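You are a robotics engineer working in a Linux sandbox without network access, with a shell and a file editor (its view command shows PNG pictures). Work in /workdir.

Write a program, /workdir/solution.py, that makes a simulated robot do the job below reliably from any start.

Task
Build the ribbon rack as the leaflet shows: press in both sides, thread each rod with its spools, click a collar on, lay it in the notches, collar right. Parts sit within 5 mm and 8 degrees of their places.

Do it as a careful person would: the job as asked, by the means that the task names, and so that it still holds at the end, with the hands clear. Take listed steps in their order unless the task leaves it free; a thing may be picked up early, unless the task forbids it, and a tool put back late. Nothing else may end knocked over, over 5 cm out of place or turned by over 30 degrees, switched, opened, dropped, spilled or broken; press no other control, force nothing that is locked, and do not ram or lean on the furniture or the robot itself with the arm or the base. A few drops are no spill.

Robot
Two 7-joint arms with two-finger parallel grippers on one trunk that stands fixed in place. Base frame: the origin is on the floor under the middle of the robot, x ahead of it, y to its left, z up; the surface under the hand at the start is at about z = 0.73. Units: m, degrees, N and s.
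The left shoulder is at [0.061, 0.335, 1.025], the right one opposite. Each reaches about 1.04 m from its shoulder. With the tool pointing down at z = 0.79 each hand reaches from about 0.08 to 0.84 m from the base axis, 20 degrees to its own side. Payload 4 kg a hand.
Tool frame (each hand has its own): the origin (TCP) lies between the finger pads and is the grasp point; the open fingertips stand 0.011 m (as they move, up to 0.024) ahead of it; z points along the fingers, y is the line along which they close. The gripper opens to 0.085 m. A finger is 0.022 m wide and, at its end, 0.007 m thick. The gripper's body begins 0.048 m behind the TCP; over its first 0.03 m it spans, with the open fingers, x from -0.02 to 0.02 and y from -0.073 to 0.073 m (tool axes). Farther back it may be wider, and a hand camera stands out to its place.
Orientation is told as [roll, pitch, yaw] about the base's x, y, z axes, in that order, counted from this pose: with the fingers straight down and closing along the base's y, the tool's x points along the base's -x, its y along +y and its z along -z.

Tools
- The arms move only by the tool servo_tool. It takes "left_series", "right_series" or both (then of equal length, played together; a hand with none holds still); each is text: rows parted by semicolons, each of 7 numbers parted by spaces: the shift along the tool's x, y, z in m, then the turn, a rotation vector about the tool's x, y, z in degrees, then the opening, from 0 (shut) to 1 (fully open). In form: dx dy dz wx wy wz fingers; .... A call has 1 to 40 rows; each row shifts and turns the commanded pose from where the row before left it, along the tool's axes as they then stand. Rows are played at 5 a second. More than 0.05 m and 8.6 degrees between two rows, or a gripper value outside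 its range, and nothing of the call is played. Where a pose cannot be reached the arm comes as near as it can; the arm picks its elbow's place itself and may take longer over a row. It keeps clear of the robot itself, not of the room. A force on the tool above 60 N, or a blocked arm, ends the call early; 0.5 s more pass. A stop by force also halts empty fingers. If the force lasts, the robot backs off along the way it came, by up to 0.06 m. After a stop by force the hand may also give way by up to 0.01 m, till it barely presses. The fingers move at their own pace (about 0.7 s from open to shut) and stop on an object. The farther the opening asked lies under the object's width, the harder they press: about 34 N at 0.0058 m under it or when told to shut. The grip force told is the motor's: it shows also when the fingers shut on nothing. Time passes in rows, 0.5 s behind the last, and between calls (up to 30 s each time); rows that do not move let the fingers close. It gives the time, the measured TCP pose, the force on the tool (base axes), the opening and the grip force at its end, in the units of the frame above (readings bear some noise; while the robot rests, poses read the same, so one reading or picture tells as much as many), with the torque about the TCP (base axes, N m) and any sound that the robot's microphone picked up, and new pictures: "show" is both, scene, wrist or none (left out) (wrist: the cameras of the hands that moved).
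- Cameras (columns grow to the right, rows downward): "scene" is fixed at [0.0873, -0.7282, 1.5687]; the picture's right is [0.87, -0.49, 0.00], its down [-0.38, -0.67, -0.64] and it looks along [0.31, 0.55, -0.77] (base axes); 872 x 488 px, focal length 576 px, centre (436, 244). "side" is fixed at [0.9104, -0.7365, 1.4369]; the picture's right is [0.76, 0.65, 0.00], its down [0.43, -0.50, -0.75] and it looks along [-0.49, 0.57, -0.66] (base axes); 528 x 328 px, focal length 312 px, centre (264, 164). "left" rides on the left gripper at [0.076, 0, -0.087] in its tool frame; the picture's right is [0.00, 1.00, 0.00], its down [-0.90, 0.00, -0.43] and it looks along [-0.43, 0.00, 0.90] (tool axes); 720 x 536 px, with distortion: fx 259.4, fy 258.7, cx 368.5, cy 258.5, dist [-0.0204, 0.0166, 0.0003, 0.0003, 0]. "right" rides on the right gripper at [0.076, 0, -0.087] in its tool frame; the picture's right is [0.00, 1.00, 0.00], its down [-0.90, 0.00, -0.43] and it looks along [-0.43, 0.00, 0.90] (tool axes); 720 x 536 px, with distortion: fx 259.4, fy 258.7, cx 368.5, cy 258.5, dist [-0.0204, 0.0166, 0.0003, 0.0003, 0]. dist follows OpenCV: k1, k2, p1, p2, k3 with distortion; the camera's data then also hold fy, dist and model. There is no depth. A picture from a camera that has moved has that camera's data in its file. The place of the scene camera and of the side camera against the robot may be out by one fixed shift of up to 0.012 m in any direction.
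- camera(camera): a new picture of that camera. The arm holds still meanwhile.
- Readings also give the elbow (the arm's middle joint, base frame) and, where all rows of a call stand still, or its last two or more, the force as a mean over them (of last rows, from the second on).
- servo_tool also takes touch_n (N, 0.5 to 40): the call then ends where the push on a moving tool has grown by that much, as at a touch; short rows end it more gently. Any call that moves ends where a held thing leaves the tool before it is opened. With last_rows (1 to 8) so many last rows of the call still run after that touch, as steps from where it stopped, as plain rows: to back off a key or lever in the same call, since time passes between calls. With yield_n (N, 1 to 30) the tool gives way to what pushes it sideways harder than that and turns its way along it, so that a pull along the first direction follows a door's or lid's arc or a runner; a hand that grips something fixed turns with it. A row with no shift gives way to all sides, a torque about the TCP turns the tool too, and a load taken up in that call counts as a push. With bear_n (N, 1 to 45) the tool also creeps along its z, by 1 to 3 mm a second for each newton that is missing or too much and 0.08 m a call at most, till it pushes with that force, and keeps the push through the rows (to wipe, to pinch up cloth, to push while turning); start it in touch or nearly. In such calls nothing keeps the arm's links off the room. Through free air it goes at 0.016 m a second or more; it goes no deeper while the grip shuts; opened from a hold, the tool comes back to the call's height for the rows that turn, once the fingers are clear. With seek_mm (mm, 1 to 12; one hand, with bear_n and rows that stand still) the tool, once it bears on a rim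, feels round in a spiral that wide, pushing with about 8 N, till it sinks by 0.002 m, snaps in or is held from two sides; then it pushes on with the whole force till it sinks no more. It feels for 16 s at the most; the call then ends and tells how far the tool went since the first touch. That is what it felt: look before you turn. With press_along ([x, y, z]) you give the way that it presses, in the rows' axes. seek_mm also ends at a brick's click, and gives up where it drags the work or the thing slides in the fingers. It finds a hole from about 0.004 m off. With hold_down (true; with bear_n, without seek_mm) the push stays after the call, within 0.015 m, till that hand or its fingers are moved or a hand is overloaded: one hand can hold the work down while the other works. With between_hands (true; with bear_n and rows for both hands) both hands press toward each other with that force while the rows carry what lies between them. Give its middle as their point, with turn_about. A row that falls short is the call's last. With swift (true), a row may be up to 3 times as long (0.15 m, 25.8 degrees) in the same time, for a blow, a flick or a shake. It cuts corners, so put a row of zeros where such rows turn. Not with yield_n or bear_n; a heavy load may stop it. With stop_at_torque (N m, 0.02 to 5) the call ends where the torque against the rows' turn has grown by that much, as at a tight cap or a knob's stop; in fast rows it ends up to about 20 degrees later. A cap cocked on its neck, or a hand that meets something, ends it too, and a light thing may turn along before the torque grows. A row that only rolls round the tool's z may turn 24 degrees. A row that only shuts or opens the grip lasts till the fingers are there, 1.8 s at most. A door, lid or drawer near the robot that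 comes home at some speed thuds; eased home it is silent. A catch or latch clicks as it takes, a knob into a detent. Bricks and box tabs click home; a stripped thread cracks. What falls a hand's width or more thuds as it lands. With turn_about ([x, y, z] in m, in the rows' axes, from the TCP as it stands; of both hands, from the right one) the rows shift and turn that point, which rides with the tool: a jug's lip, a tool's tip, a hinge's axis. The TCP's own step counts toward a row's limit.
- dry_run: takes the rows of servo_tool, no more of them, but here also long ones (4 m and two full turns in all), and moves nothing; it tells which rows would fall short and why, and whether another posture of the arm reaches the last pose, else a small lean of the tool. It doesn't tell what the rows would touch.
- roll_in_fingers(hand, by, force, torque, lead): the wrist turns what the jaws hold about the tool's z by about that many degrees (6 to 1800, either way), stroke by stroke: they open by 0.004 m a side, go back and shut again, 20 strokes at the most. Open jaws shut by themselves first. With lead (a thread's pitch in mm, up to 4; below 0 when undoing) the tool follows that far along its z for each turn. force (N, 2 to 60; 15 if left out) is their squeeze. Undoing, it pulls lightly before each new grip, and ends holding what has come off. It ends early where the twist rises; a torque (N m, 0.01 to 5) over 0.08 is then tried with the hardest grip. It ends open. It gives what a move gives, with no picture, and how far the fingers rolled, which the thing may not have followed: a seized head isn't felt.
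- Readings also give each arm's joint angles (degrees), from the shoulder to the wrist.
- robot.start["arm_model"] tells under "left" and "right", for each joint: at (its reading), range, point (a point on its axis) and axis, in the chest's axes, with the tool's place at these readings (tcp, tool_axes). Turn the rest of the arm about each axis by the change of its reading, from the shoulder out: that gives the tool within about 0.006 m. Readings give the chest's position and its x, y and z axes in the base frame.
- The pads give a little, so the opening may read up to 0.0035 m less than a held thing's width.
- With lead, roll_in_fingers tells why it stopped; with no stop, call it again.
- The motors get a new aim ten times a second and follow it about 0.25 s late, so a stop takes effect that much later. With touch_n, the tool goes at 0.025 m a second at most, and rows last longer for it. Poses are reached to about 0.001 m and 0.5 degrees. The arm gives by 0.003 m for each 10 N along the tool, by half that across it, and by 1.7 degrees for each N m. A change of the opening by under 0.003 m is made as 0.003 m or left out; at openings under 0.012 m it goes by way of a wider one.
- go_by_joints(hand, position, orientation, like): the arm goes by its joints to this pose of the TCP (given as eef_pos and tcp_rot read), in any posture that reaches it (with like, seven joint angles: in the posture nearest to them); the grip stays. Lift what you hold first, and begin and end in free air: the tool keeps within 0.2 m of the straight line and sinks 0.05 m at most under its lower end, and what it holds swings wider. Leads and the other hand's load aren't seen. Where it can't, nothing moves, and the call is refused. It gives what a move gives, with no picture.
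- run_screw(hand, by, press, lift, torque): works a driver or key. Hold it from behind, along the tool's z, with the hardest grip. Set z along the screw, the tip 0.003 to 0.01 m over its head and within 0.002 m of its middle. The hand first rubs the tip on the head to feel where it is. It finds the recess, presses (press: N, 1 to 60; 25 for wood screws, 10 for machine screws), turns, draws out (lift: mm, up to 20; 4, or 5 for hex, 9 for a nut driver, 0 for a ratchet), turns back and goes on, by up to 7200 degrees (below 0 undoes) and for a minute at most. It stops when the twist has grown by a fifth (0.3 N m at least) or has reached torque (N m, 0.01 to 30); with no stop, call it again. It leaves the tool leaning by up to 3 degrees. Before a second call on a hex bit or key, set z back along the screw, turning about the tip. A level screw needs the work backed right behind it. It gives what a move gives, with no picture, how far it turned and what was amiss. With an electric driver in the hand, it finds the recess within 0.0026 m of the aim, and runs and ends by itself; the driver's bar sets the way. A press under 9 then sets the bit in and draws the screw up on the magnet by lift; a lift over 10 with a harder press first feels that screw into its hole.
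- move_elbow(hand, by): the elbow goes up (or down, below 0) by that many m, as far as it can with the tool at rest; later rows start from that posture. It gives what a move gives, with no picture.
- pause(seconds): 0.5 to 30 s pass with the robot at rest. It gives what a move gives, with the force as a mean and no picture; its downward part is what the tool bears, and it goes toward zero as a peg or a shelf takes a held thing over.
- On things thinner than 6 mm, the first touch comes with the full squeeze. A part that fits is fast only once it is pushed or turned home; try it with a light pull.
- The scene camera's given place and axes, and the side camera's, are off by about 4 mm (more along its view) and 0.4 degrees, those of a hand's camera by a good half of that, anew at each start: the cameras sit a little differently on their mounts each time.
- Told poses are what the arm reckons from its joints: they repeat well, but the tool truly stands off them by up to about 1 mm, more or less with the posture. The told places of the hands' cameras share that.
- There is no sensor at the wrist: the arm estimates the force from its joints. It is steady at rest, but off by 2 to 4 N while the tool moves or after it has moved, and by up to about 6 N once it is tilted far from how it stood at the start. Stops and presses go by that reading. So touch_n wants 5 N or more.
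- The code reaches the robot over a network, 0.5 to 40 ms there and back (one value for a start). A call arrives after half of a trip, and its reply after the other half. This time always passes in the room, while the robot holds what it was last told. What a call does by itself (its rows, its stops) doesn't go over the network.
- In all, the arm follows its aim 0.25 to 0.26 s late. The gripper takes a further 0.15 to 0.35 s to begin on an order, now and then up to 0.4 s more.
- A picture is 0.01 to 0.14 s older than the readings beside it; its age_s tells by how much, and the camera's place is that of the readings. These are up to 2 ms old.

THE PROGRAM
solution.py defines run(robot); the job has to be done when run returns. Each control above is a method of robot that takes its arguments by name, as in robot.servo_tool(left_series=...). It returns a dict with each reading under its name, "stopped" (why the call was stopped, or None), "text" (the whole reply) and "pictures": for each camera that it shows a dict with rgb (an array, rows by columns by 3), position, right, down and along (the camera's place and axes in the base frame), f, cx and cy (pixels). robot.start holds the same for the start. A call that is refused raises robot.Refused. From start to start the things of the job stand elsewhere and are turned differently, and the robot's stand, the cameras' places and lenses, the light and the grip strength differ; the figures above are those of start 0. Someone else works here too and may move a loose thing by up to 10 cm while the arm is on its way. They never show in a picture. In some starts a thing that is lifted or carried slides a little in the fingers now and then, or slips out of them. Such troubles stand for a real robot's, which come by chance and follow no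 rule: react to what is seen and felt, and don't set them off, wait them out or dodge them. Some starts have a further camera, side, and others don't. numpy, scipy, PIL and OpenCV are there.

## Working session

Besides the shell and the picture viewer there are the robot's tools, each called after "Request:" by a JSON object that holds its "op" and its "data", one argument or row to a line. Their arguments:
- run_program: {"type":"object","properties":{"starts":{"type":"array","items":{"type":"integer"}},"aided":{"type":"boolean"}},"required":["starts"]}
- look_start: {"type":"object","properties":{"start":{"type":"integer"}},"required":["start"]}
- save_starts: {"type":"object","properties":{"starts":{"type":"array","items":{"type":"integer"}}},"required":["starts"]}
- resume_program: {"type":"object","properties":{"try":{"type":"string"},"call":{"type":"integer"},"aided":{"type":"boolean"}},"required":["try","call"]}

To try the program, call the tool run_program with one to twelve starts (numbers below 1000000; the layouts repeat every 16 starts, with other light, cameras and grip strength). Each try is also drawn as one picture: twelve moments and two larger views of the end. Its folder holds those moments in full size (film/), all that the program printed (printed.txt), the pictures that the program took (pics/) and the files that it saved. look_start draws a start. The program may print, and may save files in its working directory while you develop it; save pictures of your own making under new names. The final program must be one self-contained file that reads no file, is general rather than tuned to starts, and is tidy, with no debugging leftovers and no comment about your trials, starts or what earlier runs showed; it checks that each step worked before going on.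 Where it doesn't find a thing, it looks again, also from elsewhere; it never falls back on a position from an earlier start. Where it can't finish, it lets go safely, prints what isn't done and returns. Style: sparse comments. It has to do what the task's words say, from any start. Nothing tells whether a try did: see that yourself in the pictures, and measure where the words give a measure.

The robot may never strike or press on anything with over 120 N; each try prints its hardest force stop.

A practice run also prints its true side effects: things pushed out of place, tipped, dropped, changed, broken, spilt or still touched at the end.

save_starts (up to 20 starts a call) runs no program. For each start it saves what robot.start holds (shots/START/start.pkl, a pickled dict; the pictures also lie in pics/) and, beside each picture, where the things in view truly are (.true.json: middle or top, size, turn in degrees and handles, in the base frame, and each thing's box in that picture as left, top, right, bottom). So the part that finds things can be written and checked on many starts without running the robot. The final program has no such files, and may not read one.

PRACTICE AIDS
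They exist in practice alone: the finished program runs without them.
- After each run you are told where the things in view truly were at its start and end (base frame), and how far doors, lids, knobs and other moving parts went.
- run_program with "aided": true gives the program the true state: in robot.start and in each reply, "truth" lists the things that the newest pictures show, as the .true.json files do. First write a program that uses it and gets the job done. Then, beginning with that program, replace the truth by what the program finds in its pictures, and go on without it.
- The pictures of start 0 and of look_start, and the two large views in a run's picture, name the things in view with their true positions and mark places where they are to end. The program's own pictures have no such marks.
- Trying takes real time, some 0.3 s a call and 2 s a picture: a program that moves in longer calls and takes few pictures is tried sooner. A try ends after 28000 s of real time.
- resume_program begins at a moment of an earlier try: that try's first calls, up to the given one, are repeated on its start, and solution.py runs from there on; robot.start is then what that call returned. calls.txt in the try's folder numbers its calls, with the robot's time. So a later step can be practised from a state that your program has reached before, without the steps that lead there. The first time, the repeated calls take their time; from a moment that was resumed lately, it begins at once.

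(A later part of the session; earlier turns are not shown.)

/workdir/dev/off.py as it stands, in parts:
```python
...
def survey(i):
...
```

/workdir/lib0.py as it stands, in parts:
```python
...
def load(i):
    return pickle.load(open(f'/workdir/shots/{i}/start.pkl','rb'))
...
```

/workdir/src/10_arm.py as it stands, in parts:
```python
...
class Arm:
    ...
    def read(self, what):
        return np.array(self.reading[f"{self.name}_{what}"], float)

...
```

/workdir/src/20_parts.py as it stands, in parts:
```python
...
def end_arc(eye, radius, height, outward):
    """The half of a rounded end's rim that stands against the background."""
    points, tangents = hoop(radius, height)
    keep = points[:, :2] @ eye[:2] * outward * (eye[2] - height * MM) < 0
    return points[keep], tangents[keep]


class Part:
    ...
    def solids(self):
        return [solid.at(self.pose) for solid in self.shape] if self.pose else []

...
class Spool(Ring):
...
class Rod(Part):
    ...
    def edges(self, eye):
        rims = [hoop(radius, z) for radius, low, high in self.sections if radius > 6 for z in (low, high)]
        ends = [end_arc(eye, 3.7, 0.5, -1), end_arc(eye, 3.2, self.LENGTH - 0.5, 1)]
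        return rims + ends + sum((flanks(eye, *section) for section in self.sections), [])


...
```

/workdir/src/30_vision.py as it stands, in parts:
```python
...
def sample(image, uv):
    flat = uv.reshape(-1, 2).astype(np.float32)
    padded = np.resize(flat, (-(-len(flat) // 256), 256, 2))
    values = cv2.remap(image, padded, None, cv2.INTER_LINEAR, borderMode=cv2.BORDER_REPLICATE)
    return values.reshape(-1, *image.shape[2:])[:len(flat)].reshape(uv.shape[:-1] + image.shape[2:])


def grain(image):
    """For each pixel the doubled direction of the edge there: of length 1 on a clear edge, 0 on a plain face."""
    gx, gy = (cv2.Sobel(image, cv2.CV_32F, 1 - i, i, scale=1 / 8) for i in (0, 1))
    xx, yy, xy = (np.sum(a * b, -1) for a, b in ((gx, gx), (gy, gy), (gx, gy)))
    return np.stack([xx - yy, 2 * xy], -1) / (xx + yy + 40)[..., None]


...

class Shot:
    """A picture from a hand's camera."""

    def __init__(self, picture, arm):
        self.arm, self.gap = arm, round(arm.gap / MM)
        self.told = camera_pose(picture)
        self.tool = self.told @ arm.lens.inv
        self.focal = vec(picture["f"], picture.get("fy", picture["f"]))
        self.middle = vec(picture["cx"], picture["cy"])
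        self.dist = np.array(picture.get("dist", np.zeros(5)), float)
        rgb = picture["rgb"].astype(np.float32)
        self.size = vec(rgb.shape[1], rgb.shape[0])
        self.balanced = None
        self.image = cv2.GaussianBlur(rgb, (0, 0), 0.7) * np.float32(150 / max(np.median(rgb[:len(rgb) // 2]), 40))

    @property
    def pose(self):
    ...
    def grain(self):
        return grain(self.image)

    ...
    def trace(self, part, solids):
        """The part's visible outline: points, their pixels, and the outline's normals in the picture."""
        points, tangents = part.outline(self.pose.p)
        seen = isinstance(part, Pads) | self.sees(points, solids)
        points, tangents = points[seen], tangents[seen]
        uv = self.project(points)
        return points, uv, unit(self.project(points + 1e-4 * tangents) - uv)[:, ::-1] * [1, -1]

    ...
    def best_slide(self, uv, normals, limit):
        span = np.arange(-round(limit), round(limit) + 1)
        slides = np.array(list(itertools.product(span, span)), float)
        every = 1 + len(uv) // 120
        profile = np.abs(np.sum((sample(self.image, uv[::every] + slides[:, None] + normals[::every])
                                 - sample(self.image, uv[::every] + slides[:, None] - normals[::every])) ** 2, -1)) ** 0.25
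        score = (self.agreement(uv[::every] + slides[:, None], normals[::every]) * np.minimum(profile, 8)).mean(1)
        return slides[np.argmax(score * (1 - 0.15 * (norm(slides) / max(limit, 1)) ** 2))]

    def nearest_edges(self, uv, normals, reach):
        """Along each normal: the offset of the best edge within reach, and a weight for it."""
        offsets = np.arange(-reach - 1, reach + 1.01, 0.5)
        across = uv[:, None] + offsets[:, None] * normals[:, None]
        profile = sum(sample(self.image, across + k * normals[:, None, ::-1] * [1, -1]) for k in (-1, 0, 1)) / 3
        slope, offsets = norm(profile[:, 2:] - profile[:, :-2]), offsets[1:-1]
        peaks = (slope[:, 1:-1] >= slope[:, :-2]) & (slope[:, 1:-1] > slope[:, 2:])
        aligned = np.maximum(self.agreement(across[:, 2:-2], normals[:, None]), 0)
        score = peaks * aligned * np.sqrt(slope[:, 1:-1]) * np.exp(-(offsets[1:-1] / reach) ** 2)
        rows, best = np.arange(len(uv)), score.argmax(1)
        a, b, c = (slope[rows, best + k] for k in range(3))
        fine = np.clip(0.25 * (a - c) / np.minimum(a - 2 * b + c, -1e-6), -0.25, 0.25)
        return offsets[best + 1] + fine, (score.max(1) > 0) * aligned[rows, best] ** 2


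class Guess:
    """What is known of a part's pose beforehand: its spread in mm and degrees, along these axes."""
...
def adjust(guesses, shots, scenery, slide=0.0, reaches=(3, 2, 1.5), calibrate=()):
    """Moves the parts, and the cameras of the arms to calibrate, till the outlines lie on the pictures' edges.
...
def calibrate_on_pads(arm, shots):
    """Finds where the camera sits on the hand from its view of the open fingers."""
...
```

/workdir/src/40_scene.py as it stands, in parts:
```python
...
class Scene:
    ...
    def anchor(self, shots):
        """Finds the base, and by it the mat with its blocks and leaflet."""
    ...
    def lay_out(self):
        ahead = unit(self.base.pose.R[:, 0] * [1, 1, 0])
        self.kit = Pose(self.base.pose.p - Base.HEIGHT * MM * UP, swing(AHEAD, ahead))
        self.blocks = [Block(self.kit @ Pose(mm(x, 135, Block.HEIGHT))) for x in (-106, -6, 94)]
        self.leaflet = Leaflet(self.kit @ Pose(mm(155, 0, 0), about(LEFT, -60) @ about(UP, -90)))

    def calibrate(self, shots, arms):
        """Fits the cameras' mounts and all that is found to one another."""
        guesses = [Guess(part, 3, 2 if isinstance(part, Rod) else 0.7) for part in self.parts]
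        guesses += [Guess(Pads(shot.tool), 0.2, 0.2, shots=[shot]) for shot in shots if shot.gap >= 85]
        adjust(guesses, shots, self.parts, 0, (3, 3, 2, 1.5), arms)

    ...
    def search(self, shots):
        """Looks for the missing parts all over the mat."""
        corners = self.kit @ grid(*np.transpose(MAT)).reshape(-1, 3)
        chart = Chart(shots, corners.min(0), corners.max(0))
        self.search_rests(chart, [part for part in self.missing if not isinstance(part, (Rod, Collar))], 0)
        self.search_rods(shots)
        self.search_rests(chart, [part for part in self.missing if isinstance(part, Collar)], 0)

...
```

View /workdir/v/m.png

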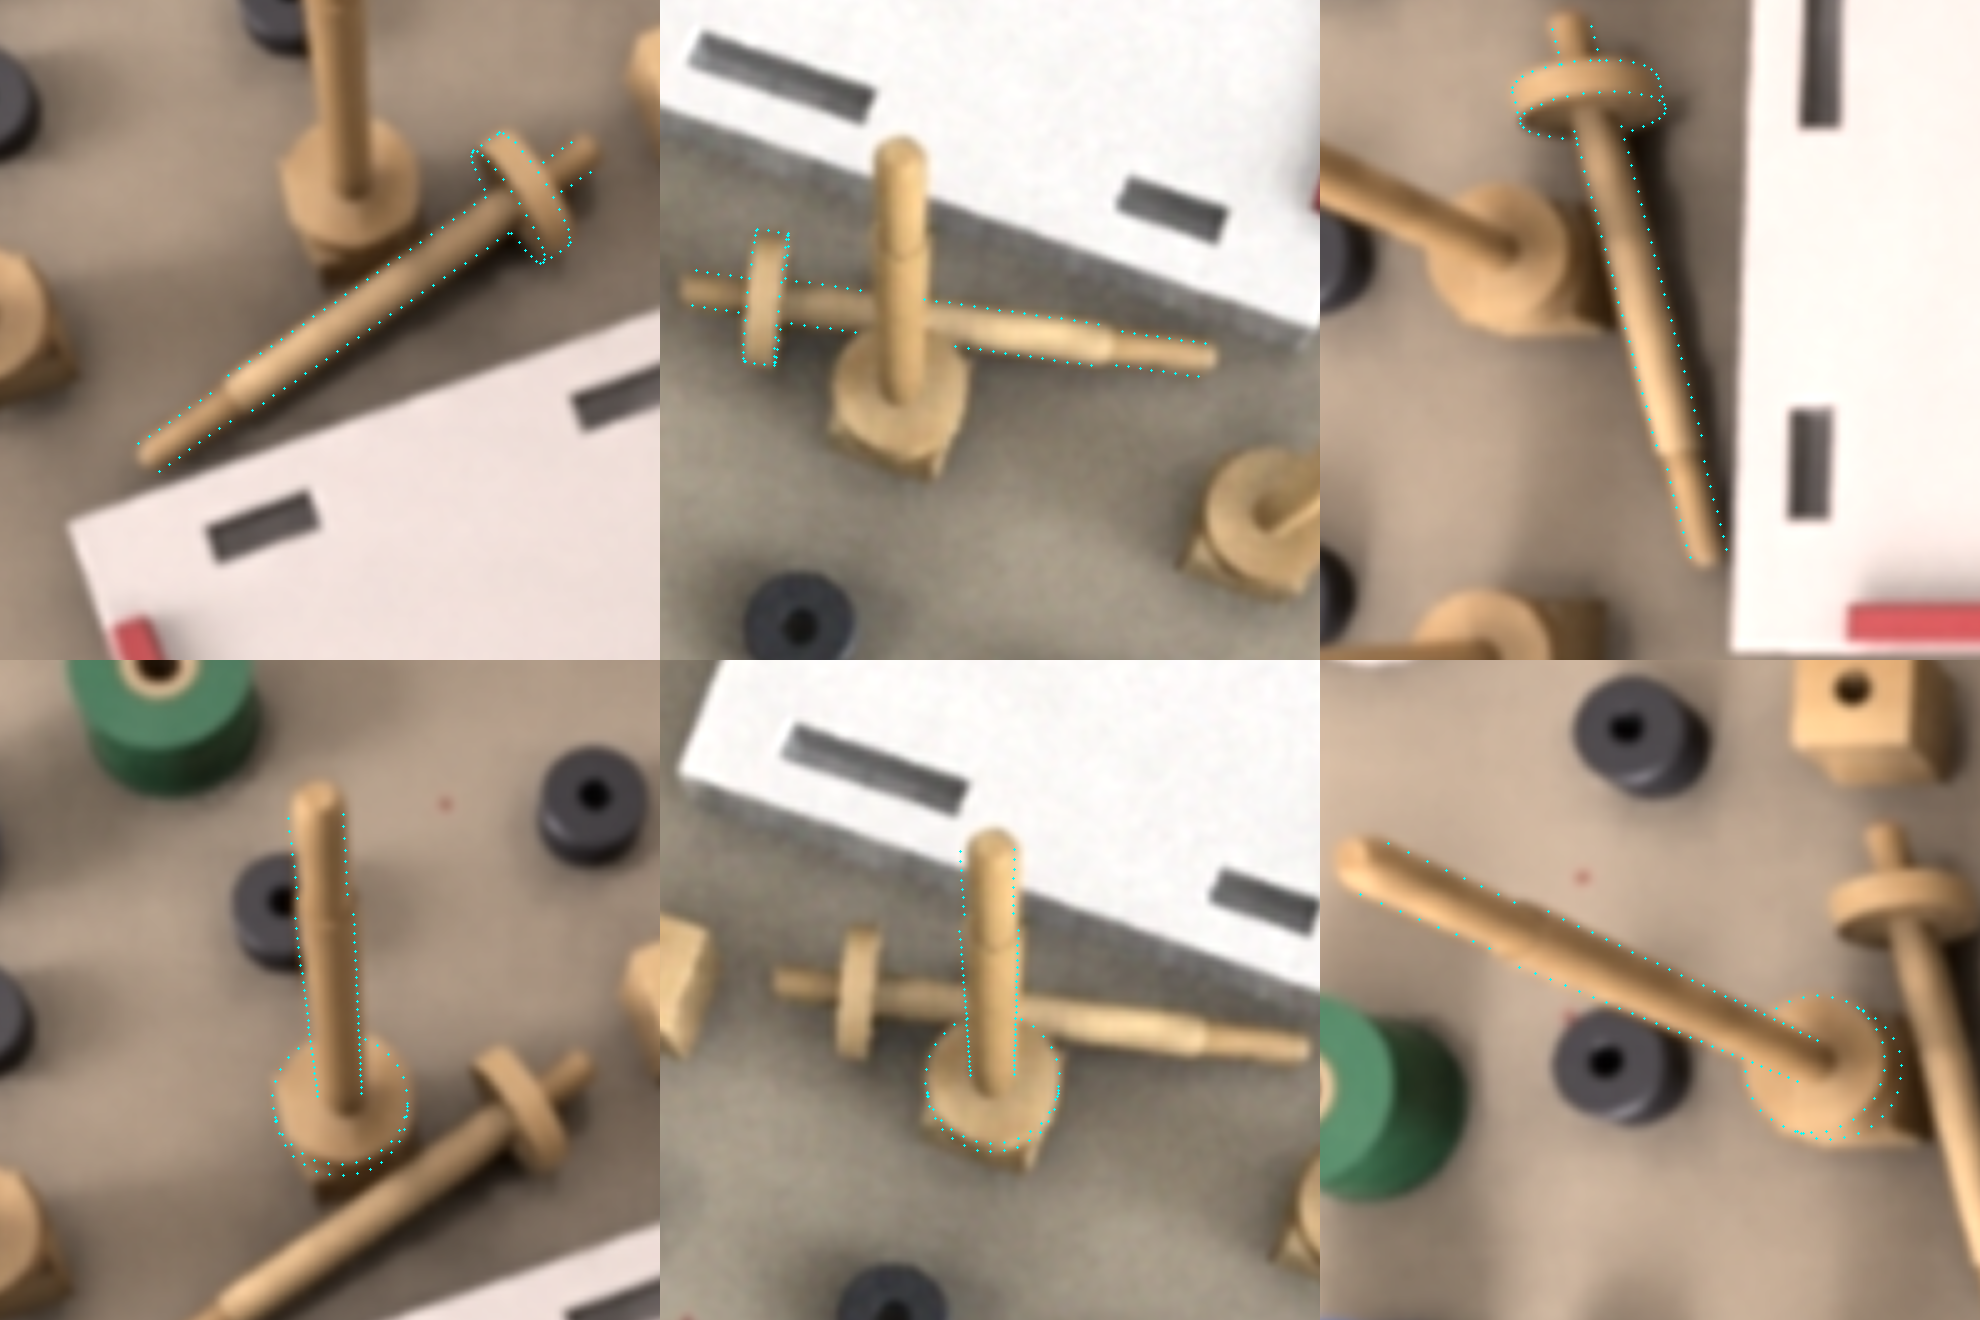

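```bash
cd /workdir && python3 - <<'E'
p='/workdir/src/20_parts.py'; s=open(p).read()
s=s.replace("ends = [end_arc(eye, 3.7, 0.5, -1), end_arc(eye, 3.2, self.LENGTH - 0.5, 1)]","ends = [end_arc(eye, 3.9, 0, -1), end_arc(eye, 3.7, self.LENGTH, 1)]")
open(p,'w').write(s)
p='/workdir/src/30_vision.py'; s=open(p).read()
s=s.replace('''np.float32(150 / max(np.median(rgb[:len(rgb) // 2]), 40))
''','''np.float32(150 / max(np.median(rgb[:len(rgb) // 2]), 40))
        self.vivid = self.image + np.float32(VIVID) * (self.image - self.image.mean(2, keepdims=True))
''')
s=s.replace("return grain(self.image)","return grain(self.vivid)").replace("sample(self.image, uv[::every]","sample(self.vivid, uv[::every]").replace("sample(self.image, across","sample(self.vivid, across")
s=s.replace("class Shot:","VIVID = 0\nclass Shot:")
open(p,'w').write(s)
E
cat > /tmp/c.py <<'E'
exec(open('/workdir/dev/off.py').read())
import os
def prep(i):
    f='/tmp/W%d.pkl'%i
    A,S,T,b=survey(i)
    if os.path.exists(f):
        W,m=pickle.load(open(f,'rb'))
        for a,x in zip(A.values(),m): a.mount=x
        return A,S,T,W
    for a in A.values(): calibrate_on_pads(a,[s for s in S if s.arm is a])
    W=Scene(); W.anchor(S[:1]); W.calibrate(S,list(A.values())); W.lay_out()
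    W.rings+=[Spool(c) for c in list(HUES)*2]; W.search(S); W.calibrate(S,list(A.values()))
    pickle.dump((W,[a.mount for a in A.values()]),open(f,'wb')); return A,S,T,W
if __name__=='__main__':
  I=list(map(int,sys.argv[1:]))
  for i in I: prep(i)
  for VIVID in (0,1.5,3,5):
    by={};E={}
    for i in I:
        A,S,T,W=prep(i); rng=np.random.default_rng(0)
        adjust([Guess(p,2,2) for p in W.parts],S,W.parts)
        for p in W.parts:
            k=type(p).__name__; p0=p.pose
            by.setdefault(k,[]).append(adjust([Guess(p,1e-3,1e-3)],S,W.parts,reaches=(1.5,))[0][0])
            if k in('Rod','Collar'):
              for s in S:
                pts,uv,n=s.trace(p,W.solids(p))
                if len(pts)>20: o,w=s.nearest_edges(uv,n,3); E.setdefault(k,[]).extend(o[w>.2])
    print(VIVID,{k:'%.2f/%.2f'%(min(v),np.mean(v)) for k,v in by.items()},{k:'%.2f'%np.median(np.abs(v)) for k,v in E.items()})
E
export OMP_NUM_THREADS=1 OPENBLAS_NUM_THREADS=1; (python3 /tmp/c.py 0 1 2 3 4 5 & python3 /tmp/c.py 8 9 10 11 12 14; wait) 2>&1
```

```text
0 {'Base': '0.87/0.95', 'Block': '0.00/0.42', 'Side': '0.60/0.64', 'Rod': '0.59/0.66', 'Collar': '0.71/0.80', 'Spool': '0.64/0.81'} {'Rod': '0.43', 'Collar': '0.35'}
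1.5 {'Base': '0.86/0.94', 'Block': '0.00/0.42', 'Side': '0.62/0.66', 'Rod': '0.63/0.70', 'Collar': '0.72/0.81', 'Spool': '0.70/0.86'} {'Rod': '0.41', 'Collar': '0.35'}
3 {'Base': '0.84/0.93', 'Block': '0.00/0.41', 'Side': '0.62/0.67', 'Rod': '0.64/0.72', 'Collar': '0.72/0.81', 'Spool': '0.76/0.88'} {'Rod': '0.41', 'Collar': '0.35'}
5 {'Base': '0.83/0.92', 'Block': '0.00/0.41', 'Side': '0.62/0.66', 'Rod': '0.65/0.73', 'Collar': '0.72/0.81', 'Spool': '0.78/0.89'} {'Rod': '0.40', 'Collar': '0.35'}
0 {'Base': '0.91/0.94', 'Block': '0.00/0.40', 'Side': '0.64/0.67', 'Rod': '0.62/0.67', 'Collar': '0.67/0.80', 'Spool': '0.65/0.82'} {'Rod': '0.43', 'Collar': '0.39'}
1.5 {'Base': '0.90/0.93', 'Block': '0.00/0.40', 'Side': '0.66/0.69', 'Rod': '0.66/0.72', 'Collar': '0.69/0.81', 'Spool': '0.74/0.86'} {'Rod': '0.41', 'Collar': '0.39'}
3 {'Base': '0.90/0.92', 'Block': '0.00/0.40', 'Side': '0.66/0.69', 'Rod': '0.68/0.74', 'Collar': '0.71/0.82', 'Spool': '0.80/0.88'} {'Rod': '0.40', 'Collar': '0.38'}
5 {'Base': '0.90/0.92', 'Block': '0.00/0.40', 'Side': '0.66/0.68', 'Rod': '0.68/0.74', 'Collar': '0.72/0.83', 'Spool': '0.80/0.89'} {'Rod': '0.39', 'Collar': '0.38'}
```

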